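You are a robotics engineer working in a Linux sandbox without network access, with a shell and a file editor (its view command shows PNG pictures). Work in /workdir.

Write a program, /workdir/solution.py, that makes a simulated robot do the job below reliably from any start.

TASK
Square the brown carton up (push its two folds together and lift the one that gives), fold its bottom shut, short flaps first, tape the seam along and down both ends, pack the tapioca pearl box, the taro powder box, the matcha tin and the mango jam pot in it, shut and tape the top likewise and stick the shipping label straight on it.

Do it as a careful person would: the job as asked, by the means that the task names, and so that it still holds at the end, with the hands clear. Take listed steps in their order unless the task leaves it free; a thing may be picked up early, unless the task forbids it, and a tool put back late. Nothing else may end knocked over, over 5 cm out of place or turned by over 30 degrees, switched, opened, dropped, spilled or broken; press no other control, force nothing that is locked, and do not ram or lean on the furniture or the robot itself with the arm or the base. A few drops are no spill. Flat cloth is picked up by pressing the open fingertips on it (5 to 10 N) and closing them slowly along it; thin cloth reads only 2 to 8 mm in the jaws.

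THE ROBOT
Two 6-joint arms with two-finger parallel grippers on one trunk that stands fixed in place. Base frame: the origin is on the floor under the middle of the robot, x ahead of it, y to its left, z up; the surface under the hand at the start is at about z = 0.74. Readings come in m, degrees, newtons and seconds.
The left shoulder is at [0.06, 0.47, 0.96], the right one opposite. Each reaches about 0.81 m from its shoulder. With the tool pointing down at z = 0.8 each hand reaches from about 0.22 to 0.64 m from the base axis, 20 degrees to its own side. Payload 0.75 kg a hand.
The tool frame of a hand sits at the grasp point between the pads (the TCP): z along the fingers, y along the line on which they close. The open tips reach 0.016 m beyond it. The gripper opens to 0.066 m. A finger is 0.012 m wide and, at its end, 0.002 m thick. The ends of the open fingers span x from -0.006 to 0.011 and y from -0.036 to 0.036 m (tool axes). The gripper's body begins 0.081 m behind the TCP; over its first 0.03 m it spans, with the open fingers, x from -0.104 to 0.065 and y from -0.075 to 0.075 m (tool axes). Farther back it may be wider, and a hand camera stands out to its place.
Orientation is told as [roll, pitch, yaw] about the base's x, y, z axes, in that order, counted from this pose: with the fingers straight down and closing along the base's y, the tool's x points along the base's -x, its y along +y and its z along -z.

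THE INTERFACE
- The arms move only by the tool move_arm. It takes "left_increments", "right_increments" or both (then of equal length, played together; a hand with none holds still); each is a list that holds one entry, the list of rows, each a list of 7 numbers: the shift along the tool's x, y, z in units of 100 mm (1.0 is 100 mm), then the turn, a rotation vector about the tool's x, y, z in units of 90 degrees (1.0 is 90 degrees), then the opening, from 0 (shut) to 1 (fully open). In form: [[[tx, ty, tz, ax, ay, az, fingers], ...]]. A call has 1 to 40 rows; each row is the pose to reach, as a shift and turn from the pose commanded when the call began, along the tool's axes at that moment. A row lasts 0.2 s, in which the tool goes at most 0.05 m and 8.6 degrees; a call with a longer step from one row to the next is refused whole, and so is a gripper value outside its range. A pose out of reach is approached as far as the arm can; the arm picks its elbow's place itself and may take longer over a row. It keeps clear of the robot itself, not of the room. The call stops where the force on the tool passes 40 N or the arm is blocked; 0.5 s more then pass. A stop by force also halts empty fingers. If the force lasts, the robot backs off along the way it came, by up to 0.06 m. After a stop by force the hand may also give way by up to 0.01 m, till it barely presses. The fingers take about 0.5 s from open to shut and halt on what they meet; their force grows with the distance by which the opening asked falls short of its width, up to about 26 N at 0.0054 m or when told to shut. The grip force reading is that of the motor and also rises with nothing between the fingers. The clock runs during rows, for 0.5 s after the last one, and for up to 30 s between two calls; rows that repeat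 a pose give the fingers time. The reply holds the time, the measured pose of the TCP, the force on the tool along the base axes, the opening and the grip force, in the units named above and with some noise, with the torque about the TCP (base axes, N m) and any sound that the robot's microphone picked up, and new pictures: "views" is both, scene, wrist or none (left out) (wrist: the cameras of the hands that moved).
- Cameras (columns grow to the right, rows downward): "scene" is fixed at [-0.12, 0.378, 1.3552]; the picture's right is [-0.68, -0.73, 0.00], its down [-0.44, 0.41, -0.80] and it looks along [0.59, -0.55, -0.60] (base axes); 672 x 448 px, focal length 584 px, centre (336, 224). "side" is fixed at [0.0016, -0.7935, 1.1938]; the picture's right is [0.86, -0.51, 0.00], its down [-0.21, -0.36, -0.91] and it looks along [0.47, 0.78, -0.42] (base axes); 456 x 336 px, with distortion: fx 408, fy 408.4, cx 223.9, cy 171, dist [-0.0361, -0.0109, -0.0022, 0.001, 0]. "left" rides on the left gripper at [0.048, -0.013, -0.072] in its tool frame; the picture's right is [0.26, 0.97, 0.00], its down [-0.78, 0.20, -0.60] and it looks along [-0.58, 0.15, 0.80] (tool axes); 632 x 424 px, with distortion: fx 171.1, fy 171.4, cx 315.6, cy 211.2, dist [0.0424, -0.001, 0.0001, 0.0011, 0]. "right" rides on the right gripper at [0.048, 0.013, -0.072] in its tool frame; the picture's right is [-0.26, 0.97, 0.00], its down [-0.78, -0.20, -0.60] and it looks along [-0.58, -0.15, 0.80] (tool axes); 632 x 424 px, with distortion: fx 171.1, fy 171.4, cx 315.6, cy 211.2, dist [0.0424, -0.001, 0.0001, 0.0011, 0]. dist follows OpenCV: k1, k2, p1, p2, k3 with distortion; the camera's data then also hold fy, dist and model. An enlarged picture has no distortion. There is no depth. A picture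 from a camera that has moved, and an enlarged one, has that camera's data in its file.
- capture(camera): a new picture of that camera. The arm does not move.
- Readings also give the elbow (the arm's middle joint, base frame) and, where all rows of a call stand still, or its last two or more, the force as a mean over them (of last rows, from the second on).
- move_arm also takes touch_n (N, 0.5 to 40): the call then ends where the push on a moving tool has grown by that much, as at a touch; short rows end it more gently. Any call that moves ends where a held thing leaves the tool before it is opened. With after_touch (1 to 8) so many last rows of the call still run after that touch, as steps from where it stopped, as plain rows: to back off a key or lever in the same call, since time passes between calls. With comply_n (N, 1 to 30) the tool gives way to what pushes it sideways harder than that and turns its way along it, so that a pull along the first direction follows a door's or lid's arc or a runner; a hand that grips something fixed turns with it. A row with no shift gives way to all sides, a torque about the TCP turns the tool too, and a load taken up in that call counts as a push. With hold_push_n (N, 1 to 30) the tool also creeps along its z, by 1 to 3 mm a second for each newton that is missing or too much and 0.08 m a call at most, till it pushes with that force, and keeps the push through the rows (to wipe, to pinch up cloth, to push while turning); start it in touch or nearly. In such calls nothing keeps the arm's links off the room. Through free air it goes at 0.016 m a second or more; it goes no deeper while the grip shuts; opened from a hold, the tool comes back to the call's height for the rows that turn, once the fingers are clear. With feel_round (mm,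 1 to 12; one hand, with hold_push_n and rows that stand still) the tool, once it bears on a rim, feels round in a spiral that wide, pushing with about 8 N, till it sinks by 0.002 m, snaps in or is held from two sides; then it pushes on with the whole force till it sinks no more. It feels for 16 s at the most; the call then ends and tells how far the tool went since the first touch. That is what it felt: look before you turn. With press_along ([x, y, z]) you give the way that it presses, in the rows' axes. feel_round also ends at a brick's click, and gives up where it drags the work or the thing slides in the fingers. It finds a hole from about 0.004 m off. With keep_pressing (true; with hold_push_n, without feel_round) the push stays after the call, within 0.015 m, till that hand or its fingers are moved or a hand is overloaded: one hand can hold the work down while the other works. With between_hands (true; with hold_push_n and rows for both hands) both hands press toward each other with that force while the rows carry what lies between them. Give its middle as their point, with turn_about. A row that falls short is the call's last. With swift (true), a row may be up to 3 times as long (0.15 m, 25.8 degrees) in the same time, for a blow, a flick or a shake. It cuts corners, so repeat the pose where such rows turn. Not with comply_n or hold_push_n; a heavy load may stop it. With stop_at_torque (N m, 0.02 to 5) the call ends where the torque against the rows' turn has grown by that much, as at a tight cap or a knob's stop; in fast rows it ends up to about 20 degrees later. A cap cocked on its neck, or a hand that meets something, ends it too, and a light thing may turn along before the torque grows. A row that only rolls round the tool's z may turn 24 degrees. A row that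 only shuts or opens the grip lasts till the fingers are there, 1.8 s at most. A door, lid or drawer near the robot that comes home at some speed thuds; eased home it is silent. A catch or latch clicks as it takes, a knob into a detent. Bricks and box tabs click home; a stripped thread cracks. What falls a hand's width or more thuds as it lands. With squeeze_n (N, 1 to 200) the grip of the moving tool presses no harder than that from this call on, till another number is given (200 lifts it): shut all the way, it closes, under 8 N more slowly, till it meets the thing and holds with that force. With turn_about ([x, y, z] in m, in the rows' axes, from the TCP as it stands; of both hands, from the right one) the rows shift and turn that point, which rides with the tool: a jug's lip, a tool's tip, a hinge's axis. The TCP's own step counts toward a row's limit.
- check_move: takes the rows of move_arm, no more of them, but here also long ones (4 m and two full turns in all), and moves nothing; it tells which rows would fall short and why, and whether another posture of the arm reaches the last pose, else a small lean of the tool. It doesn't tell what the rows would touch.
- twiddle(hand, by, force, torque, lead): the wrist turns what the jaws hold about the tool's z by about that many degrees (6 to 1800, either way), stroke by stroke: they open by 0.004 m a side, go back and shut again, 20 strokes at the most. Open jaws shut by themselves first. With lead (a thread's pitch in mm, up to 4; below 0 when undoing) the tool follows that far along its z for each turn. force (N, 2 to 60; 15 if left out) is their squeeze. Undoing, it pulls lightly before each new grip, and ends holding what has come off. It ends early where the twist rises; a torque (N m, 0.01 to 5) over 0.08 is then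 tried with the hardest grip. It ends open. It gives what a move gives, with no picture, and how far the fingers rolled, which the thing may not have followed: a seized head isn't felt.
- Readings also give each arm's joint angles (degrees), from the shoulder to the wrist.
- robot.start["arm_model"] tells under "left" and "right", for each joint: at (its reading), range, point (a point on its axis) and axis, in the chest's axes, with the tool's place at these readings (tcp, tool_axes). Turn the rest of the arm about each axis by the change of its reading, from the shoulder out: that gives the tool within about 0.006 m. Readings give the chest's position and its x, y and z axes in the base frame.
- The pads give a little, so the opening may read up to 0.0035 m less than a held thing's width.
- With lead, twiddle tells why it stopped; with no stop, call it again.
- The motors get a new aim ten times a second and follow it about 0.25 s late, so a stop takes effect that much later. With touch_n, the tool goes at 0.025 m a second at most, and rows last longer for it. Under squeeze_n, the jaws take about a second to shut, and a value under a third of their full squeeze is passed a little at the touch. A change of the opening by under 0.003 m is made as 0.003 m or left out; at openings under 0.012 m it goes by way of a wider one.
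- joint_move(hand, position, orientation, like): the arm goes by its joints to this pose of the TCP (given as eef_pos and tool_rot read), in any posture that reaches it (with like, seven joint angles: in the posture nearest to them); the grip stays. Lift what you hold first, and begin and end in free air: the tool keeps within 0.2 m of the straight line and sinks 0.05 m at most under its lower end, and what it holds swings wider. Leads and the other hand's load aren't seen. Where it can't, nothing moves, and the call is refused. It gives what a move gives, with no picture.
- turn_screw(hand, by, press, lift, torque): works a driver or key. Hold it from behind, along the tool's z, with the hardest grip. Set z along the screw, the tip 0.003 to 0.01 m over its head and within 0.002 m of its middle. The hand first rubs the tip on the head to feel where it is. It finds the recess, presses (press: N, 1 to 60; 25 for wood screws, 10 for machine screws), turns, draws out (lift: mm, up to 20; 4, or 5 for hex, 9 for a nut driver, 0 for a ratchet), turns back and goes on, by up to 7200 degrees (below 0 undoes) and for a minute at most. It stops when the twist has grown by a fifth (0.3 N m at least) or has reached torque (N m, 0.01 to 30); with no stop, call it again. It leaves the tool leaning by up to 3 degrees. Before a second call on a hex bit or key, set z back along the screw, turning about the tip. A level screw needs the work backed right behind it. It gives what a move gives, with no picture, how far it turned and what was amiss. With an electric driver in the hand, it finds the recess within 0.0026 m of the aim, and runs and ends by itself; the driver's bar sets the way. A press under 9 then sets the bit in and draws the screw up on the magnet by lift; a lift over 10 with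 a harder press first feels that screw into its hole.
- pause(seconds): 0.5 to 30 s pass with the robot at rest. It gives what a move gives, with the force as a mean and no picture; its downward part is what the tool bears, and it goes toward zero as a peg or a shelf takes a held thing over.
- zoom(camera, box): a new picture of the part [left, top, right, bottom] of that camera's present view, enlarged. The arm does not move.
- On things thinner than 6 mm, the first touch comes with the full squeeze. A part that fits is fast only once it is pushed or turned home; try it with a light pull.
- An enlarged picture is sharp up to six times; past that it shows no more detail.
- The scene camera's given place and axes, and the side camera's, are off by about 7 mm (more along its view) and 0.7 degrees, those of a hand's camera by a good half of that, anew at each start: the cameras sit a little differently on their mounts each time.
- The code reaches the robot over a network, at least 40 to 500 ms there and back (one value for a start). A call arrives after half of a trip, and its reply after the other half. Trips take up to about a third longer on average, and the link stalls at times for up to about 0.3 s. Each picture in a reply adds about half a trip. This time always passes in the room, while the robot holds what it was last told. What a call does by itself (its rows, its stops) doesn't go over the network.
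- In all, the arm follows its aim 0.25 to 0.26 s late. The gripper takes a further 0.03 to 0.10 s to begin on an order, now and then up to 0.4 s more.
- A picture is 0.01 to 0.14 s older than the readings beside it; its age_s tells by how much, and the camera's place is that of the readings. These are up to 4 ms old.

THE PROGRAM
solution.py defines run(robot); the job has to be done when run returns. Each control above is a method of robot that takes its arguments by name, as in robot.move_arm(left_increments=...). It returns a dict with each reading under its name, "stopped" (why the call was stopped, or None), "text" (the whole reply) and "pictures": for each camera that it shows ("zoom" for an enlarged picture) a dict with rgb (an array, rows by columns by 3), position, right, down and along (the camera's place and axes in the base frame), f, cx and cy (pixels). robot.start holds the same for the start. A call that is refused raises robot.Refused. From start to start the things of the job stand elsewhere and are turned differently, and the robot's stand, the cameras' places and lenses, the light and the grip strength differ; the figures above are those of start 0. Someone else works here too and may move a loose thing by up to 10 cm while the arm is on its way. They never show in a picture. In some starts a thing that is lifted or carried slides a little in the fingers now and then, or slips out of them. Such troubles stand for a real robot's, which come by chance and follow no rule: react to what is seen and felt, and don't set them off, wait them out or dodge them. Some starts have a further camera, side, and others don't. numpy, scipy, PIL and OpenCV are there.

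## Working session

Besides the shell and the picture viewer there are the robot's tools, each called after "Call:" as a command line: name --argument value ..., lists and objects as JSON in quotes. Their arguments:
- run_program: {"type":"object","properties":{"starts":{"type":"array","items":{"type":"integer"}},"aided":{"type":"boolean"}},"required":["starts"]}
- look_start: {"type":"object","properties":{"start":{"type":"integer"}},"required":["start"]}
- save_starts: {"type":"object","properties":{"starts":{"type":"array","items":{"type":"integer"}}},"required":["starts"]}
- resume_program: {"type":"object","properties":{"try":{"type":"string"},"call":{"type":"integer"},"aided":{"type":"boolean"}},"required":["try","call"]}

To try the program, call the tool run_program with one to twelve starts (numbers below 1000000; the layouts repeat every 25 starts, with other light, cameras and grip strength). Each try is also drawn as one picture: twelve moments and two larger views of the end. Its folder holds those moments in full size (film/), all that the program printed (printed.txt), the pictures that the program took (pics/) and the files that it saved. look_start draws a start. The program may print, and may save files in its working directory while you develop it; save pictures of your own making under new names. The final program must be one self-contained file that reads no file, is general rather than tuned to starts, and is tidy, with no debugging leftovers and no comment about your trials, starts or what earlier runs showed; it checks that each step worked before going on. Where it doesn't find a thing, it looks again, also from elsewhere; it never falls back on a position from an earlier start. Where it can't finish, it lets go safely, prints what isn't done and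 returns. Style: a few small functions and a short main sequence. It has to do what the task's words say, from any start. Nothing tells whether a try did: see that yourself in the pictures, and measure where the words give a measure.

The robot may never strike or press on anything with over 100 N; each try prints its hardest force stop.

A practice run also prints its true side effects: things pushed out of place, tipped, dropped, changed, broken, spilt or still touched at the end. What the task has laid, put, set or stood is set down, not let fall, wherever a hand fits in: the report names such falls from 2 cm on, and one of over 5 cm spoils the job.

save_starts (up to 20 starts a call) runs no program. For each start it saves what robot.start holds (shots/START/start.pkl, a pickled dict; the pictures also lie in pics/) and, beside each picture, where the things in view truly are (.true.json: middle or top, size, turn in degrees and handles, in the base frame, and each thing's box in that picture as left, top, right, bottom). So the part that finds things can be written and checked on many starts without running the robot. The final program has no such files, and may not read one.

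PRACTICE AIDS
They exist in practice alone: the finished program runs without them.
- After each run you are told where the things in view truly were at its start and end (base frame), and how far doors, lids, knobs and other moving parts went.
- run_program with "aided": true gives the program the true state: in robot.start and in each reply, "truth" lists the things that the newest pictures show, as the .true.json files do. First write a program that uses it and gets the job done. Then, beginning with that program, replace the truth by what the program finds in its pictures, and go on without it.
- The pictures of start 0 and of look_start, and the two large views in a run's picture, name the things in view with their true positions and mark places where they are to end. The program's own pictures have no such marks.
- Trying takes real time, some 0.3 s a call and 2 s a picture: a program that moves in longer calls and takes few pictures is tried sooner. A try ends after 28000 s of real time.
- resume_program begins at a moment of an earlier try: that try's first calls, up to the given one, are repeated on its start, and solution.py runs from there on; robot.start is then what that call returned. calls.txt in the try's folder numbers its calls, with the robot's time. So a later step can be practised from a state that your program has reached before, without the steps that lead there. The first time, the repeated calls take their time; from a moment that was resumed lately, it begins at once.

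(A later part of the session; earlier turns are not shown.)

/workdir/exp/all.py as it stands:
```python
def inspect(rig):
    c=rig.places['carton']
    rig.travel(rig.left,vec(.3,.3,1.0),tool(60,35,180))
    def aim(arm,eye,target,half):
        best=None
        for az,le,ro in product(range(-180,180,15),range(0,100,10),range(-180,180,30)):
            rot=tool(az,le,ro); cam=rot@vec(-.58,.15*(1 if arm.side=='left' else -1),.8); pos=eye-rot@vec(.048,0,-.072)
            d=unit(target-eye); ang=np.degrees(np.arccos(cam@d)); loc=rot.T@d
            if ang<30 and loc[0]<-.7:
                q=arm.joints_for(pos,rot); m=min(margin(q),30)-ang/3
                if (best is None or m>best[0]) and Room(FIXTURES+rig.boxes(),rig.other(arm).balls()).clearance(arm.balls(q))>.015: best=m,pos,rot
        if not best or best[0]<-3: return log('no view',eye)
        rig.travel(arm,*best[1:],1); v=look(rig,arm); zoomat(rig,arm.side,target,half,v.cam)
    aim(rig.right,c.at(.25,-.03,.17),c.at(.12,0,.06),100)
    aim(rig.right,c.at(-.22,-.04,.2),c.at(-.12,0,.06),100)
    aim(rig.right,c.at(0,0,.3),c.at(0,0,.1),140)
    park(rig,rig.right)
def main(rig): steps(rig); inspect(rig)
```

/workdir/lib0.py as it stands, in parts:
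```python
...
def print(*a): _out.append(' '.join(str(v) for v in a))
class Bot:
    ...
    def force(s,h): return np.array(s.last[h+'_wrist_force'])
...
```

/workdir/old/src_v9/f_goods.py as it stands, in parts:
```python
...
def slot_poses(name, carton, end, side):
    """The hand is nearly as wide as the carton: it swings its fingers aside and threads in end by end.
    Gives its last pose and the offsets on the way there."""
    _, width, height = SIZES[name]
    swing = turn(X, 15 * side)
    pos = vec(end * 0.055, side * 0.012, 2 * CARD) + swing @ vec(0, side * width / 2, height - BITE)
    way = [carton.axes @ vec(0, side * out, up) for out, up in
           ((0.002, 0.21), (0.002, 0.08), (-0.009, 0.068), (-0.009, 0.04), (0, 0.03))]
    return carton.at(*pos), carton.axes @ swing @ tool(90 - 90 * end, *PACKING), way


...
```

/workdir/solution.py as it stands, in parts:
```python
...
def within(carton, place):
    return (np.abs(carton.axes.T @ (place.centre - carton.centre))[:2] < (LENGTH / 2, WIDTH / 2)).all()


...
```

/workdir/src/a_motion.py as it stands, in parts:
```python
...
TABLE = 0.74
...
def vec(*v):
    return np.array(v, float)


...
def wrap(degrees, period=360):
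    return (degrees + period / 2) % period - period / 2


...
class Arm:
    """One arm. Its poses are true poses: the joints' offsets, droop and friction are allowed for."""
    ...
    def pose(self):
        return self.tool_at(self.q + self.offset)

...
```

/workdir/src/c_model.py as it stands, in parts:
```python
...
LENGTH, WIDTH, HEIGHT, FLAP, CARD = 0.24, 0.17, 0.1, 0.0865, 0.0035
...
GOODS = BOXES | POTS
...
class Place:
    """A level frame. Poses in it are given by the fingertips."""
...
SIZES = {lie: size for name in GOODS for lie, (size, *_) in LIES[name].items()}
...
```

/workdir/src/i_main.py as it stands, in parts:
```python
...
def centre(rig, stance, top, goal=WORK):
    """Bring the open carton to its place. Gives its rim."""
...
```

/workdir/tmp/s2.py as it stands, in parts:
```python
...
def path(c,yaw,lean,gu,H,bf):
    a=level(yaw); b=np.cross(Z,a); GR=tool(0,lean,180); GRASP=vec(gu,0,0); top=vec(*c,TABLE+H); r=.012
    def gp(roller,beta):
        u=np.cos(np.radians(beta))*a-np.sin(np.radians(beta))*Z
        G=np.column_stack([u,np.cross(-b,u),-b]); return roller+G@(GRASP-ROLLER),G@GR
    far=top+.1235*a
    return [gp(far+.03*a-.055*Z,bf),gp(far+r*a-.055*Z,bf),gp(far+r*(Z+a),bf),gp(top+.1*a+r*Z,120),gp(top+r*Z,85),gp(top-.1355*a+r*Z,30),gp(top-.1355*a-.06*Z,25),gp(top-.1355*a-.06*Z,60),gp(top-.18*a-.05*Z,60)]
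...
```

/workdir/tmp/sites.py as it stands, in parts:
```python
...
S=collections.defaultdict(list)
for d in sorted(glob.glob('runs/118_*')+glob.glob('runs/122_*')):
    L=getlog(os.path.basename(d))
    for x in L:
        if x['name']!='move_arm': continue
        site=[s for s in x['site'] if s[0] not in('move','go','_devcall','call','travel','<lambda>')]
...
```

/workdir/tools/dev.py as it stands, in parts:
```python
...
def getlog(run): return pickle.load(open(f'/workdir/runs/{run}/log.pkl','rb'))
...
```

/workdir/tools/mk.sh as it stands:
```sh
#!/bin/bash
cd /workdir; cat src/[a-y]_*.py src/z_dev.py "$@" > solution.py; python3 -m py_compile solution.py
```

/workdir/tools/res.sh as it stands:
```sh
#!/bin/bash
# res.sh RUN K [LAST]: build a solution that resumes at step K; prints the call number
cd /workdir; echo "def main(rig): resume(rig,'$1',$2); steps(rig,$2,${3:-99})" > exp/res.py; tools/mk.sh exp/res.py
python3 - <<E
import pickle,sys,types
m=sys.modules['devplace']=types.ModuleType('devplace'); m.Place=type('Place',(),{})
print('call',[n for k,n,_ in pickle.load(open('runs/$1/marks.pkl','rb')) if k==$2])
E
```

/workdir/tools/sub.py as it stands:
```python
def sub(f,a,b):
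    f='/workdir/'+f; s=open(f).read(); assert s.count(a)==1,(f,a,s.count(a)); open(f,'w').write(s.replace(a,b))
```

```bash
cd /workdir && cat src/d_square.py
```

```text
# ---------------------------------------------------------------- squaring the carton

WORK = Place((0.34, -0.162, TABLE), -38)        # where both hands reach all of the carton
PACK = Place((0.35, -0.2, TABLE), -25)          # where the right hand reaches all of its inside
ROOMY = 0.04 * X                                # a skewed carton stands further out, clear of the robot
PINCH = tool(22, 90, -90)                       # takes the upper flap of a lying carton


def rim_of(place, stance):
    """The frame of a standing carton at the height of its upper folds."""
    return place.shifted(0, 0, STANCES[stance][1] + HEIGHT / 2)


def slant(angle):
    """From the middle of a standing carton to the middle of its left wall, if its corners have this angle."""
    return level(angle) * (WIDTH + CARD) / 2


def pin_pose(flat, inward=0.0, height=0.005):
    """The left fingertips at the narrow ledge that the lowest flap shows. A lying carton's x points away."""
    return flat.pose(vec(inward - HEIGHT / 2 - FLAP, 0.045, height), tool(-15, 43, 72), 0)


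def fold_pose(flat, angle, depth, height=0.0):
    """The lower right finger is so deep under the right fold, which has risen by this angle."""
    rot = tool(90, 45, 90)
    fold = -LENGTH / 2 * Y + CARD * Z + turn(X, -angle) @ vec(-0.015, -WIDTH - 0.001, -CARD)
    return flat.pose(fold + turn(X, -max(angle, 45)) @ Y * depth + height * Z + OPEN / 2 * rot[:, 1], rot, 1)


def upper_edge(angle):
    """The point at which the upper flap of a carton that lies on its side is taken."""
    return vec(-HEIGHT / 2 - FLAP, 0.06 - WIDTH * np.cos(np.radians(angle)), WIDTH * np.sin(np.radians(angle)) + 0.005)


def opening_place(rig):
    """Where the left hand reaches the flat carton, clear of the robot, and the carton has room to rise."""
    outline = [(0.137, y, 0) for y in np.linspace(-0.29, 0.14, 12)] + [(x, 0.15, 0) for x in (0, 0.05, 0.1)]
    outline.append((-0.145, 0.045, 0))

    def merit(flat):
        q = rig.left.joints_for(*pin_pose(flat, -0.012, 0.001)[:2])
        return min(1, spare(rig, [flat.at(*point) for point in outline]) / 0.015, (margin(q - rig.left.offset) - 5) / 9,
                   rig.left.leeway(q, -9 * Z) / 0.02, (flat.at(-0.137, -0.29, 0)[0] - 0.17) / 0.03,
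                   (flat.centre[0] - 0.37) / 0.08) - flat.at(-0.1, 0, 0)[1]

    return max((spot(n) for n in product(range(420, 481, 5), range(-230, -119, 10), range(-24, 1, 3))), key=merit)


def bear_down(rig, arm, force):
    """Press on what is just below. Gives the height at which the fingertips come to rest."""
    arm.push = -force * Z
    rig.move({arm: [(None, None, None)] * 2})
    return arm.tips()[2] - TABLE


def press_pose(flat, height=0.011, tilt=1.2):
    """Astride the lower layer's hinge, the flat carton rocks till both right fingertips bear on it."""
    return flat.pose(vec(-0.03, -LENGTH / 2, height), turn(X, tilt) @ tool(0), 1)


def press_flat(rig, flat, tilt=1.2):
    rig.travel(rig.right, *press_pose(flat, 0.06, tilt))
    rig.move({rig.right: [press_pose(flat, tilt=tilt)]}, step=0.012)
    bear_down(rig, rig.right, 14)


def lift_off(rig, arm, height=0.05):
    arm.push = 0 * Z
    rig.move({arm: [(arm.aim[0] + up * Z, None, None) for up in (0.003, height)]})


def drag_flat(rig, goal):
    """Slide the flat carton under the right fingertips till it lies at the goal. Gives its place."""
    for tries, tilt in enumerate((1.2, 1.2, 2.5, 0, 1.8, 0.6)):
        flat = find_carton(rig, flat_model(rig.places['carton']), rig.arms)
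        if flat.near(goal, 0.007 + 0.002 * tries, 3 + 0.5 * tries):
            return flat
        press_flat(rig, flat, tilt)
        start, end = (press_pose(place, tilt=tilt) for place in (flat, goal))
        way = end[0] - start[0]
        rig.right.push += 6 * way / max(0.02, np.linalg.norm(way))      # against the friction
        rig.move({rig.right: [start, end]}, step=0.008)
        lift_off(rig, rig.right)
        rig.places['carton'] = goal
    raise Failed('the flat carton does not slide')


def pin_flat(rig, flat):
    """While the right hand holds the carton, the left fingertips glide over the ledge as far as they can."""
    left = rig.left
    rig.travel(left, *pin_pose(flat, -0.012, 0.07))
    press_flat(rig, flat.shifted(0.03, 0.04, 0), 0)
    rig.move({left: [pin_pose(flat, -0.012, 0.001)]}, step=0.008)
    table = bear_down(rig, left, 9)
    for height in table + vec(0.006, 0.0075, 0.0045, 0.006):
        left.push = 0 * Z
        rig.move({left: [pin_pose(flat, -0.012, 0.02), pin_pose(flat, -0.008, height + 0.003)]}, step=0.008)
        height += left.aim[0][2] - left.pose()[0][2]
        rig.move({left: [pin_pose(flat, -0.008, height), pin_pose(flat, 0.007, height)]}, step=0.002)
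        for force in (3, 10):
            left.push = flat.axes @ vec(3, 0, -force)
            rig.move({left: [pin_pose(flat, 0.007, table + 0.002)] * 2})
        rig.note('in', (flat.axes.T @ (rig.left.tips() - flat.at(-HEIGHT / 2 - FLAP, 0.045, table)) * 1e3).round(1), round(table * 1e3, 1))
        if 0.0012 < left.tips()[2] - TABLE - table < 0.0055:
            left.push -= 4.5 * Z
            rig.go(left)
            return lift_off(rig, rig.right)
    raise Failed('the fingertips are not on the lowest flap')


def has_risen(rig, flat, angle):
    model = carton_model('lying', flat, angle)
    return agrees(rig, model) and model.numbers[3] > angle - 10


def push_folds(rig, flat):
    """The left hand keeps the left fold in place; the right one pushes the other toward it and lifts it."""
    left, right = rig.arms
    pin_flat(rig, flat)
    rig.travel(right, *fold_pose(flat, 0, -0.018, 0.05))
    rig.move({right: [fold_pose(flat, 0, -0.018, -0.0095)]}, step=0.012)
    skim = bear_down(rig, right, 5) - right.width / 2 * np.sqrt(0.5) + 0.001    # a finger on the table would jam
    right.push = flat.axes @ Y * 3
    rig.move({right: [fold_pose(flat, 0, -0.018, skim - 0.0095), fold_pose(flat, 2, 0.012, skim + 0.0055)]}, step=0.004)
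    for angle in (10, 20, 30, 45, 60, 75, 90, 100, 110):
        right.push = flat.axes @ turn(X, -max(angle, 45)) @ Z * 3
        rig.move({right: [fold_pose(flat, angle, 0.018)]}, step=0.008)
        if angle <= 30 and right.trail() > 0.012 or angle == 30 and not has_risen(rig, flat, angle):
            raise Failed('the carton does not open')
    rig.call('pause', seconds=15)
    right.push = 0 * Z
    rig.move({right: [fold_pose(flat, angle, 0.018) for angle in range(100, 39, -10)]
              + [fold_pose(flat, 35, -0.03), fold_pose(flat, 35, -0.05, 0.05)]}, step=0.012)
    left.push = 0 * Z
    rig.move({left: [pin_pose(flat, 0.002, 0.018), pin_pose(flat, 0, 0.12)]})


def pinch_flaps(rig, *arms):
    rig.move({arm: [(None, None, 0)] for arm in arms})
    if not all(0.0012 < arm.width < 0.008 for arm in arms):
        raise Failed('a flap is not in the fingers')


def stand_up(rig, lying, edge, depth, goal):
    """Pinch the upper flap of a lying carton and stand the carton up with that flap on top.

    edge: where to take the flap; depth: from there to the carton's far end; goal: that point's place at the
    end, with x pointing out of the carton.
    """
    arm, bite = rig.right, 0.04
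    rig.travel(arm, *lying.pose(edge - 0.02 * PINCH[:, 2], turn(Y, 22) @ PINCH, 1))
    rig.move({arm: [lying.pose(edge + bite * X, PINCH)]}, step=0.012)
    pinch_flaps(rig, arm)
    depth -= bite
    path = []
    for angle in range(0, 91, 10):
        s, c = np.sin(np.radians(angle)), np.cos(np.radians(angle))
        tips = lying.at(*(edge + bite * X))
        tips += (vec(0.25 + edge[2], goal.centre[1], 0) - tips) * (1 - c)
        tips[2] = TABLE + depth * s + edge[2] * c + 0.02 + 0.05 * s
        path.append(Place(tips, lying.yaw).pose(0 * Z, turn(Y, angle) @ PINCH))
    above = goal.shifted(0, 0, depth + 0.07)
    path += [Place(tips, lying.yaw).toward(above, t).pose(0 * Z, turn(Y, 90) @ PINCH) for t in np.arange(1, 7) / 6]
    rig.move({arm: path}, step=0.015)
    rig.go(arm, arm.aim[0] - 0.07 * Z, step=0.01)
    rig.release([arm], 0.6, 0.07)


def flap_poses(rim, angle):
    """The left and the right hand's pose on the long flaps."""
    return [rim.pose(side * (slant(angle) - 0.05 * X) + (FLAP - 0.035) * Z, tool(0, lean))
            for side, lean in ((1, 35), (-1, 22))]


def take_flaps(rig, rim, angle):
    for arm, (pos, rot, _) in zip(rig.arms, flap_poses(rim, angle)):
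        rig.travel(arm, pos - 0.055 * rot[:, 2] / -rot[2, 2], rot, 1)
    carry(rig, rim, angle)
    pinch_flaps(rig, *rig.arms)


def carry(rig, rim, angle, torque=0):
    """Move the hands that are on the long flaps; the torque bends the walls."""
    apart = 2 * slant(angle) - 0.1 * X
    for arm, side in zip(rig.arms, (1, -1)):
        arm.push = side * rim.axes @ apart * torque / (0.2 * slant(angle)[1])
    rig.move({arm: [pose] for arm, pose in zip(rig.arms, flap_poses(rim, angle))}, step=0.012)


def overbend(rig, rim, angle):
    """The walls spring back, so bend them well past square, in the air; then set the carton down at its place."""
    goal = Place(WORK.at(0, 0, rim.centre[2] - TABLE), WORK.yaw)
    lifted = Place(goal.centre + ROOMY + 0.06 * Z, goal.yaw)
    take_flaps(rig, rim, angle)
    carry(rig, rim.shifted(0, 0, 0.06), angle)
    carry(rig, lifted, angle)
    for to in np.linspace(angle, 137, 7)[1:]:
        carry(rig, lifted, to, 0.27 * min(1, (to - angle) / 50))
    rig.call('pause', seconds=15)
    for to in np.linspace(137, 89, 5)[1:]:
        carry(rig, lifted, to, 0.27 * (to - 89) / 48)
    for height in (0.03, 0.002):
        carry(rig, goal.shifted(0, 0, height), 89)
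    rig.release(rig.arms, 0.5, 0.07)


def slide(rig, rim, goal):
    """Draw the open carton to the goal by its long flaps."""
    take_flaps(rig, rim, 90)
    for t in np.linspace(0, 1, 5):
        carry(rig, rim.toward(goal, t).shifted(0, 0, 0.002), 90)
    rig.release(rig.arms, 0.5, 0.07)


def clamp_poses(middle, tilt, gap=0.0, roll=0):
    """Both hands on the long walls. Tilted fingertips reach further, but slide on the card."""
    out = WIDTH / 2 + CARD + gap + 0.005 * np.sin(np.radians(tilt))
    return [middle.pose(side * out * Y, turn(Y, roll - 22 * side) @ tool(-90 * side, 90 - tilt), 1) for side in (1, -1)]


def clamp(rig, middle, tilt, force=0, **options):
    for arm, side in zip(rig.arms, (1, -1)):
        arm.push = middle.axes @ Y * -side * force
    rig.move({arm: [pose] for arm, pose in zip(rig.arms, clamp_poses(middle, tilt, **options))}, step=0.012)


def tip_over(rig, rim):
    """Lay the carton, which stands bottom up, on its far end. Gives its place."""
    start = rim.shifted(-0.01, 0, -0.05)
    middle = Place((0.37, -0.17, start.centre[2]), -10)
    for arm, pose in zip(rig.arms, clamp_poses(start, 42, gap=0.025)):
        rig.travel(arm, *pose)
    clamp(rig, start, 42)
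    for t in np.linspace(0, 1, 6):
        clamp(rig, start.toward(middle, t), 42 - 38 * t * t, force=8)
    for roll in range(0, 91, 15):
        a = np.radians(roll)
        place = middle.shifted(0.03 * roll / 90, 0, 0.14 * np.cos(a) + 0.1335 * np.sin(a) - 0.12)
        clamp(rig, place, 4, force=10, roll=roll)
    place = place.shifted(0, 0, -0.021)
    for force, gap in ((10, 0), (0, 0), (0, 0.03)):
        clamp(rig, place, 4, force, gap=gap, roll=90)
    rig.move({arm: [(arm.aim[0] + vec(0, 0.03 * side, 0.1), None, None)] for arm, side in zip(rig.arms, (1, -1))})
    return spot(place.numbers())
```

```bash
cd /workdir && cat > tmp/put29.py <<'E'
import sys; sys.path.insert(0,'tools')
from dev import *
import glob,os
for d in sorted(glob.glob('runs/118_*')+glob.glob('runs/122_*')):
    L=getlog(os.path.basename(d)); out=[]
    for i,x in enumerate(L):
        if x['name']=='move_arm' and any(s[0]=='put' for s in x['site']) and any(s[0]=='pack' for s in x['site']) and not any(s[0]=='fetch' for s in x['site']):
            a=Arm.__new__(Arm); a.__dict__.update(x['arms']['right'])
            b=Arm.__new__(Arm); b.__dict__.update(L[i-1]['arms']['right'])
            if a.grip==0 and not a.load and b.load:
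                out.append(f"{x['n']}:F{a.force.round().astype(int)}e{np.round((a.pose()[0]-a.aim[0])*1e3).astype(int)}".replace('  ',' '))
    print(os.path.basename(d)[9:],*out)
E
python3 tmp/put29.py; grep -n "48[0-9]\]\|49[0-9]\]" runs/118_start6/out.txt | cut -c1-140;  grep -n "4[5-7][0-9]\]" runs/122_start416/out.txt | cut -c1-140
```

```text
1 350:F[-2 -1 6]e[1 0 0] 387:F[-4 -2 17]e[ 0 -1 4] 425:F[0 0 3]e[ 0 -1 -1] 463:F[-1 0 3]e[-3 -2 -2]
11 352:F[-1 0 3]e[ 0 -2 -3] 522:F[-9 -6 22]e[ 0 -3 6] 560:F[1 0 2]e[ 2 -1 -2] 598:F[-1 -2 12]e[ 0 -2 2]
15 385:F[1 0 0]e[ 0 0 -3] 422:F[-7 -5 24]e[ 2 -2 8] 460:F[0 0 2]e[ 0 -1 -2] 498:F[-1 -2 6]e[ 0 -2 -1]
17 368:F[-3 -3 10]e[ 2 -1 1] 408:F[-6 -5 19]e[ 0 -1 6] 446:F[0 0 2]e[ 1 1 -1] 494:F[-2 -4 10]e[-1 -1 1]
20 346:F[0 0 1]e[ 0 -1 -2] 383:F[-9 -6 25]e[ 1 -2 9] 421:F[0 0 2]e[ 0 -1 -2] 459:F[0 0 2]e[ 0 -2 -3]
22 386:F[ 0 -1 4]e[ 0 -1 -2] 423:F[-7 -5 23]e[ 0 -1 7] 461:F[0 1 2]e[-2 -1 -2] 499:F[-1 -2 11]e[-1 -1 2]
24 413:F[-2 0 4]e[1 1 0] 450:F[-4 -2 12]e[ 0 -1 4] 488:F[ 0 -1 3]e[1 1 0] 526:F[0 0 3]e[-1 -1 -1]
3 346:F[-2 -1 3]e[0 0 0] 438:F[-8 -5 19]e[-1 -1 6] 476:F[-1 0 1]e[ 0 1 -1] 514:F[ 1 -1 6]e[-1 0 0]
310 355:F[1 1 0]e[ 1 -1 -3] 392:F[-7 -4 22]e[ 2 -1 6] 493:F[1 1 1]e[ 2 -1 -2] 531:F[-1 -3 8]e[ 0 -2 0]
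6 453:F[0 1 1]e[ 1 1 -2] 490:F[-10 -7 26]e[ 1 -1 10] 528:F[ 0 -1 1]e[ 1 0 -2] 566:F[-2 -2 7]e[1 0 0]
7 458:F[-2 -2 7]e[1 1 1] 495:F[-6 -4 17]e[-1 0 5] 533:F[0 0 1]e[ 0 0 -1] 571:F[-1 -4 18]e[-1 0 4]
9 396:F[-1 -1 4]e[ 0 1 -1] 434:F[-6 -4 21]e[ 0 -1 7] 472:F[1 0 1]e[ 0 0 -1] 510:F[ 0 -1 4]e[-2 -2 -2]
400 371:F[ 0 -1 6]e[ 1 -2 -1] 408:F[-7 -4 22]e[ 0 -2 6] 446:F[1 1 2]e[ 1 0 -2] 484:F[-2 -1 2]e[-3 -2 -3]
413 361:F[-3 -1 7]e[ 0 1 -2] 398:F[-9 -5 26]e[1 0 7] 436:F[0 0 1]e[ 1 0 -3] 474:F[-1 -4 12]e[-2 0 -1]
414 418:F[1 1 1]e[ 0 0 -2] 511:F[-6 -6 20]e[-1 -2 6] 549:F[1 1 1]e[0 0 0] 638:F[ 0 -2 5]e[-1 -1 -1]
416 429:F[-1 -1 3]e[ 1 -1 -3] 466:F[-8 -4 24]e[ 0 -1 8] 503:F[1 0 3]e[ 0 0 -3] 541:F[ 0 -3 14]e[-1 -1 1]
67:[483] taro p 315 16 210 sh 1.00 e -1 -2 0  
68:[495] inside taro powder box [ 388.5 -257.8  -26.9] share 0.99
67:[455] taro p 297 31 210 sh 0.93 e -4 1 0  
68:[459] taro p 297 31 210 sh 0.90 e -4 1 0  
69:[471] inside taro powder box [ 386.3 -258.8  -24.9] share 0.99
71:[477] carton 348 -201 -25 92 sh 0.94 e -5 2 -1  
72:[477] plan matcha tin left (255, 15, 0, 0, 0) [320.  15.   0.] (330, 15, 0, 0, 0, 0)
```

```bash
cd /workdir && cat > tmp/put30.py <<'E'
import sys; sys.path.insert(0,'tools')
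from dev import *
print(SIZES)
for run,n in (('118_start6',490),('122_start416',466),('118_start20',383),('118_start7',571)):
    L=getlog(run); C=None
    for x in L:
        T={t['name']:t for t in x['reply'].get('truth') or []}
        if 'brown carton' in T and 'brown carton back wall' in T and x['n']<n-10:
            C=Place((vec(*T['brown carton']['centre'])+vec(*T['brown carton back wall']['centre']))/2,T['brown carton']['yaw']); C.centre[2]=TABLE
            if abs(wrap(C.yaw))>90: C=Place(C.centre,C.yaw+180)
        if n-1<=x['n']<=n+3:
            a=Arm.__new__(Arm); a.__dict__.update(x['arms']['right'])
            print(run,x['n'],(C.axes.T@a.force).round(),'tcp',(C.axes.T@(a.pose()[0]-C.centre)*1e3).round(),round(a.width*1e3),*[f"{k[:4]}{(C.axes.T@(vec(*t['centre'])-C.centre)*1e3).round()}t{t.get('tilt')}" for k,t in T.items() if k in GOODS and within(C,Place(t['centre'],0))])
E
python3 tmp/put30.py
```

```text
{'tapioca pearl box': (0.095, 0.052, 0.04), 'tapioca pearl box on its end': (0.04, 0.052, 0.095), 'tapioca pearl box on its side': (0.095, 0.04, 0.052), 'taro powder box': (0.085, 0.05, 0.036), 'taro powder box on its end': (0.036, 0.05, 0.085), 'taro powder box on its side': (0.085, 0.036, 0.05), 'matcha tin': (0.054, 0.054, 0.041), 'matcha tin on its side': (0.041, 0.054, 0.054), 'matcha tin on its lid': (0.054, 0.054, 0.041), 'mango jam pot': (0.054, 0.054, 0.041), 'mango jam pot on its side': (0.041, 0.054, 0.054), 'mango jam pot on its lid': (0.054, 0.054, 0.041)}
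118_start6 489 [-0.  2.  2.] tcp [ 53. -33.  55.] 49 tapi[57. 31. 27.]t0 taro[ 57. -33.  47.]t14
118_start6 490 [ -6. -10.  26.] tcp [ 54. -33.  51.] 49 tapi[57. 31. 27.]t0 taro[ 58. -34.  43.]t14
118_start6 491 [-0. -3.  7.] tcp [ 55. -33.  53.] 64 tapi[60. 40. 27.]t0 taro[ 59. -37.  25.]t0
118_start6 492 [ 1.  1. -2.] tcp [ 53. -34. 252.] 66 tapi[59. 38. 27.]t0 taro[ 59. -38.  25.]t0
118_start6 493 [ 0. -0. -3.] tcp [ 53. -35. 252.] 66 tapi[59. 38. 27.]t0 taro[ 59. -38.  25.]t0
122_start416 465 [0. 2. 1.] tcp [ 49. -32.  55.] 48 tapi[57. 30. 27.]t0 taro[ 55. -35.  49.]t15
122_start416 466 [-6. -7. 24.] tcp [ 50. -31.  49.] 48 tapi[57. 30. 27.]t0 taro[ 56. -35.  43.]t15
122_start416 467 [-1. -1.  5.] tcp [ 51. -31.  51.] 66 tapi[59. 40. 27.]t0 taro[ 57. -39.  25.]t0
122_start416 468 [ 0.  0. -2.] tcp [ 48. -34. 248.] 66 tapi[58. 37. 27.]t0 taro[ 56. -40.  25.]t0
122_start416 469 [-0. -0. -3.] tcp [ 48. -34. 250.] 66 tapi[58. 37. 27.]t0 taro[ 56. -40.  25.]t0
118_start20 382 [1. 1. 2.] tcp [ 52. -35.  55.] 49 tapi[57. 32. 27.]t0 taro[ 56. -32.  46.]t15
118_start20 383 [-6. -9. 25.] tcp [ 53. -34.  50.] 48 tapi[58. 32. 27.]t0 taro[ 58. -32.  42.]t15
118_start20 384 [-4. -8. 28.] tcp [ 56. -33.  52.] 62 tapi[60. 40. 27.]t0 taro[ 60. -35.  25.]t0
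118_start20 385 [ 1.  2. -2.] tcp [ 52. -35. 251.] 66 tapi[57. 38. 27.]t0 taro[ 58. -40.  25.]t0
118_start20 386 [ 1.  2. -1.] tcp [ 52. -35. 251.] 66 tapi[57. 38. 27.]t0 taro[ 58. -40.  25.]t0
118_start7 570 [-1.  0.  1.] tcp [-52. -24.  62.] 52 tapi[56. 46. 27.]t0 taro[ 52. -37.  25.]t0 matc[-59.  35.  28.]t0 mang[-60. -34.  44.]t19
118_start7 571 [ 0. -4. 18.] tcp [-51. -24.  51.] 52 tapi[55. 46. 27.]t0 taro[ 52. -37.  25.]t0 matc[-59.  35.  28.]t0 mang[-60. -34.  34.]t19
118_start7 572 [ 0. -0. -0.] tcp [-51. -24.  52.] 66 tapi[55. 46. 27.]t0 taro[ 52. -37.  25.]t0 matc[-60.  46.  28.]t0 mang[-60. -37.  28.]t0
118_start7 573 [ 0. -0. -3.] tcp [-50. -26. 257.] 66 tapi[55. 46. 27.]t0 taro[ 52. -37.  25.]t0 matc[-60.  46.  28.]t0 mang[-60. -37.  28.]t0
118_start7 574 [-1.  0. -3.] tcp [-50. -26. 258.] 66 tapi[55. 46. 27.]t0 taro[ 52. -37.  25.]t0 matc[-60.  46.  28.]t0 mang[-60. -37.  28.]t0
```

```bash
cd /workdir && python3 - <<'E'
import sys; sys.path.insert(0,'tools')
from sub import sub
sub('src/f_goods.py',"pos = vec(end * 0.055, side * 0.012, 2 * CARD)","pos = vec(end * 0.055, side * 0.0165, 2 * CARD)")
sub('src/f_goods.py',"((0.002, 0.21), (0.002, 0.08), (-0.009, 0.068), (-0.009, 0.04), (0, 0.03))]","((-0.0025, 0.21), (-0.0025, 0.08), (-0.0135, 0.068), (-0.0135, 0.04), (-0.0045, 0.03))]")
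E
tools/res.sh 122_start416 11 14
cat > tmp/put31.py <<'E'
import sys; sys.path.insert(0,'tools')
from dev import *
for run in sys.argv[1:]:
    L=getlog(run); C=None
    for i,x in enumerate(L):
        T={t['name']:t for t in x['reply'].get('truth') or []}
        inpack=any(s[0]=='put' for s in x['site']) and any(s[0]=='pack' for s in x['site']) and not any(s[0]=='fetch' for s in x['site'])
        if 'brown carton' in T and 'brown carton back wall' in T and not inpack:
            C=Place((vec(*T['brown carton']['centre'])+vec(*T['brown carton back wall']['centre']))/2,T['brown carton']['yaw']); C.centre[2]=TABLE
            if abs(wrap(C.yaw))>90: C=Place(C.centre,C.yaw+180)
        if x['name']=='move_arm' and inpack:
            a=Arm.__new__(Arm); a.__dict__.update(x['arms']['right'])
            b=Arm.__new__(Arm); b.__dict__.update(L[i-1]['arms']['right'])
            if a.grip==0 and not a.load and b.load:
                T2={t['name']:t for t in L[i+2]['reply'].get('truth') or []}
                loc=lambda t:(C.axes.T@(vec(*t['centre'])-C.centre)*1e3).round().astype(int)
                k=min((k for k in T if k in GOODS),key=lambda k:np.linalg.norm(vec(*T[k]['centre'])-a.pose()[0]))
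                moved=(vec(*T2['brown carton']['centre'])-vec(*T['brown carton']['centre']))*1e3 if 'brown carton' in T2 and 'brown carton' in T else None
                print(run[4:],x['n'],'F',(C.axes.T@a.force).round().astype(int),k[:4],loc(T[k]),'->',loc(T2[k]) if k in T2 else None,'carton',None if moved is None else moved.round(),[round(T[f'brown carton {s} top flap']['now']) for s in('front','back') if f'brown carton {s} top flap' in T])
E
```

```text
call [332]
```

Call:
resume_program --try "122_start416" --call 332 --aided true

```text
start 416: the program ran to its end; ended at 1195 s after 216 calls; force stops 0; side effects: none; picture: runs/128_start416/film.png
truly, at the start (base frame, m): brown carton middle [0.44, -0.105, 0.742], turned -90.0 degrees; tapioca pearl box middle [0.352, 0.228, 0.76], turned 178.0 degrees; brown carton inside top [0.395, -0.105, 0.828], turned -90.0 degrees; taro powder box middle [0.408, 0.086, 0.758], turned -107.0 degrees; matcha tin middle [0.305, 0.124, 0.76], turned 27.0 degrees; mango jam pot middle [0.485, 0.246, 0.76], turned -111.0 degrees; shipping label middle [0.605, 0.14, 0.815], turned -90.0 degrees; brown carton left bottom flap middle [0.35, -0.07, 0.749], turned to 0.0 degrees (shut 90.0, open 0.0); label feeder middle [0.631, 0.14, 0.777], turned -90.0 degrees; brown carton front bottom flap middle [0.346, -0.105, 0.742], turned to 0.0 degrees (shut 90.0, open 0.0); brown carton left wall middle [0.44, -0.07, 0.749], turned to 2.0 degrees (shut 90.0, open 0.0); brown carton back bottom flap middle [0.346, -0.275, 0.752], turned to 0.0 degrees (shut 90.0, open 0.0); brown carton left top flap middle [0.53, -0.07, 0.749], turned to 0.0 degrees (shut 90.0, open 0.0); brown carton right bottom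 flap middle [0.35, -0.31, 0.745], turned to -0.0 degrees (shut 90.0, open 0.0); brown carton back wall middle [0.44, -0.275, 0.752], turned to 178.0 degrees (shut 90.0, open 0.0); brown carton front top flap middle [0.534, -0.105, 0.742], turned to 0.0 degrees (shut 90.0, open 0.0)
truly, at the end (base frame, m): brown carton middle [0.381, -0.124, 0.792], turned -22.0 degrees; tapioca pearl box middle [0.419, -0.185, 0.767], turned 157.0 degrees; brown carton inside top [0.348, -0.205, 0.748], turned -22.0 degrees; taro powder box middle [0.384, -0.261, 0.765], turned 156.0 degrees; matcha tin middle [0.316, -0.134, 0.768], turned 132.0 degrees; mango jam pot middle [0.281, -0.215, 0.768], turned 41.0 degrees; shipping label middle [0.605, 0.14, 0.815], turned -90.0 degrees; brown carton left top flap middle [0.236, -0.159, 0.882], turned to 1.2 degrees (shut 90.0, open 0.0); brown carton back top flap middle [0.315, -0.286, 0.886], turned to -1.5 degrees (shut 90.0, open 0.0); brown carton front top flap middle [0.382, -0.123, 0.886], turned to -1.4 degrees (shut 90.0, open 0.0); brown carton right top flap middle [0.461, -0.251, 0.882], turned to 0.6 degrees (shut 90.0, open 0.0); brown carton left wall middle [0.236, -0.159, 0.792], turned to 89.9 degrees (shut 90.0, open 0.0); brown carton back wall middle [0.315, -0.285, 0.792], turned to 90.1 degrees (shut 90.0, open 0.0); brown carton left bottom flap middle [0.276, -0.175, 0.746], turned to 89.8 degrees (shut 90.0, open 0.0); brown carton back bottom flap middle [0.332, -0.245, 0.742], turned to 90.0 degrees (shut 90.0, open 0.0); brown carton front bottom flap middle [0.365, -0.164, 0.742], turned to 90.1 degrees (shut 90.0, open 0.0)
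truly, parts that move: brown carton left bottom flap turns from 90 (shut) to 0 (open) degrees: 0 at the start, 0 to 140.4 on the way, 89.8 at the end; brown carton front bottom flap turns from 90 (shut) to 0 (open) degrees: 0 at the start, -8.1 to 90.4 on the way, 90.1 at the end; brown carton left wall turns from 90 (shut) to 0 (open) degrees: 2 at the start, 2 to 135 on the way, 89.9 at the end; brown carton back bottom flap turns from 90 (shut) to 0 (open) degrees: 0 at the start, -4.4 to 90.5 on the way, 90 at the end; brown carton left top flap turns from 90 (shut) to 0 (open) degrees: 0 at the start, 0 to 1.2 on the way, 1.2 at the end; brown carton right bottom flap turns from 90 (shut) to 0 (open) degrees: -0 at the start, -0.4 to 139.1 on the way, 89.8 at the end; brown carton back wall turns from 90 (shut) to 0 (open) degrees: 178 at the start, 45 to 178 on the way, 90.1 at the end; brown carton front top flap turns from 90 (shut) to 0 (open) degrees: 0 at the start, -2.4 to 2.7 on the way, -1.4 at the end
Trying again: the tapioca pearl box is not where it was.
```

```bash
cd /workdir && python3 tmp/put31.py 122_start416 128_start416; grep -i "stop\|retry\|fail\|inside\|text" runs/128_start416/out.txt | cut -c1-150
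```

```text
start416 429 F [ 0 -1  3] tapi [57 27 33] -> [57 30 27] carton [0. 0. 0.] [1, 0]
start416 466 F [-6 -7 24] taro [ 56 -35  43] -> [ 56 -40  25] carton [-1. -1.  0.] [1, -2]
start416 503 F [0 1 3] matc [-58  33  33] -> [-57  34  28] carton [0. 0. 0.] [1, -2]
start416 541 F [ 1 -3 14] mang [-59 -33  38] -> [-59 -39  28] carton [-1. -1.  0.] [1, -2]
start416 430 F [0 1 0] tapi [56 35 37] -> [56 38 27] carton [0. 0. 0.] [0, 0]
start416 467 F [-4 -4 16] taro [ 53 -40  36] -> [ 55 -44  25] carton [1. 0. 0.] [0, -2]
start416 505 F [-2 -2  1] matc [-58  37  33] -> [-58  39  28] carton [0. 0. 0.] [-1, -1]
start416 543 F [0 0 7] mang [-59 -38  35] -> [-59 -41  28] carton [0. 0. 0.] [-1, -2]
[358] RETRY Failed('the tapioca pearl box is not where it was')
[435] inside tapioca pearl box [ 419.  -186.7  -24.6] share 0.93
[472] inside taro powder box [ 384.6 -259.4  -25. ] share 0.99
[510] inside matcha tin [ 311.1 -144.   -24.3] share 1.00
[548] inside mango jam pot [ 278.1 -213.   -25.1] share 1.00
```

```bash
cd /workdir && cp -r src old/src_v10 && tools/mk.sh exp/all.py
```

```text
(no output)
```

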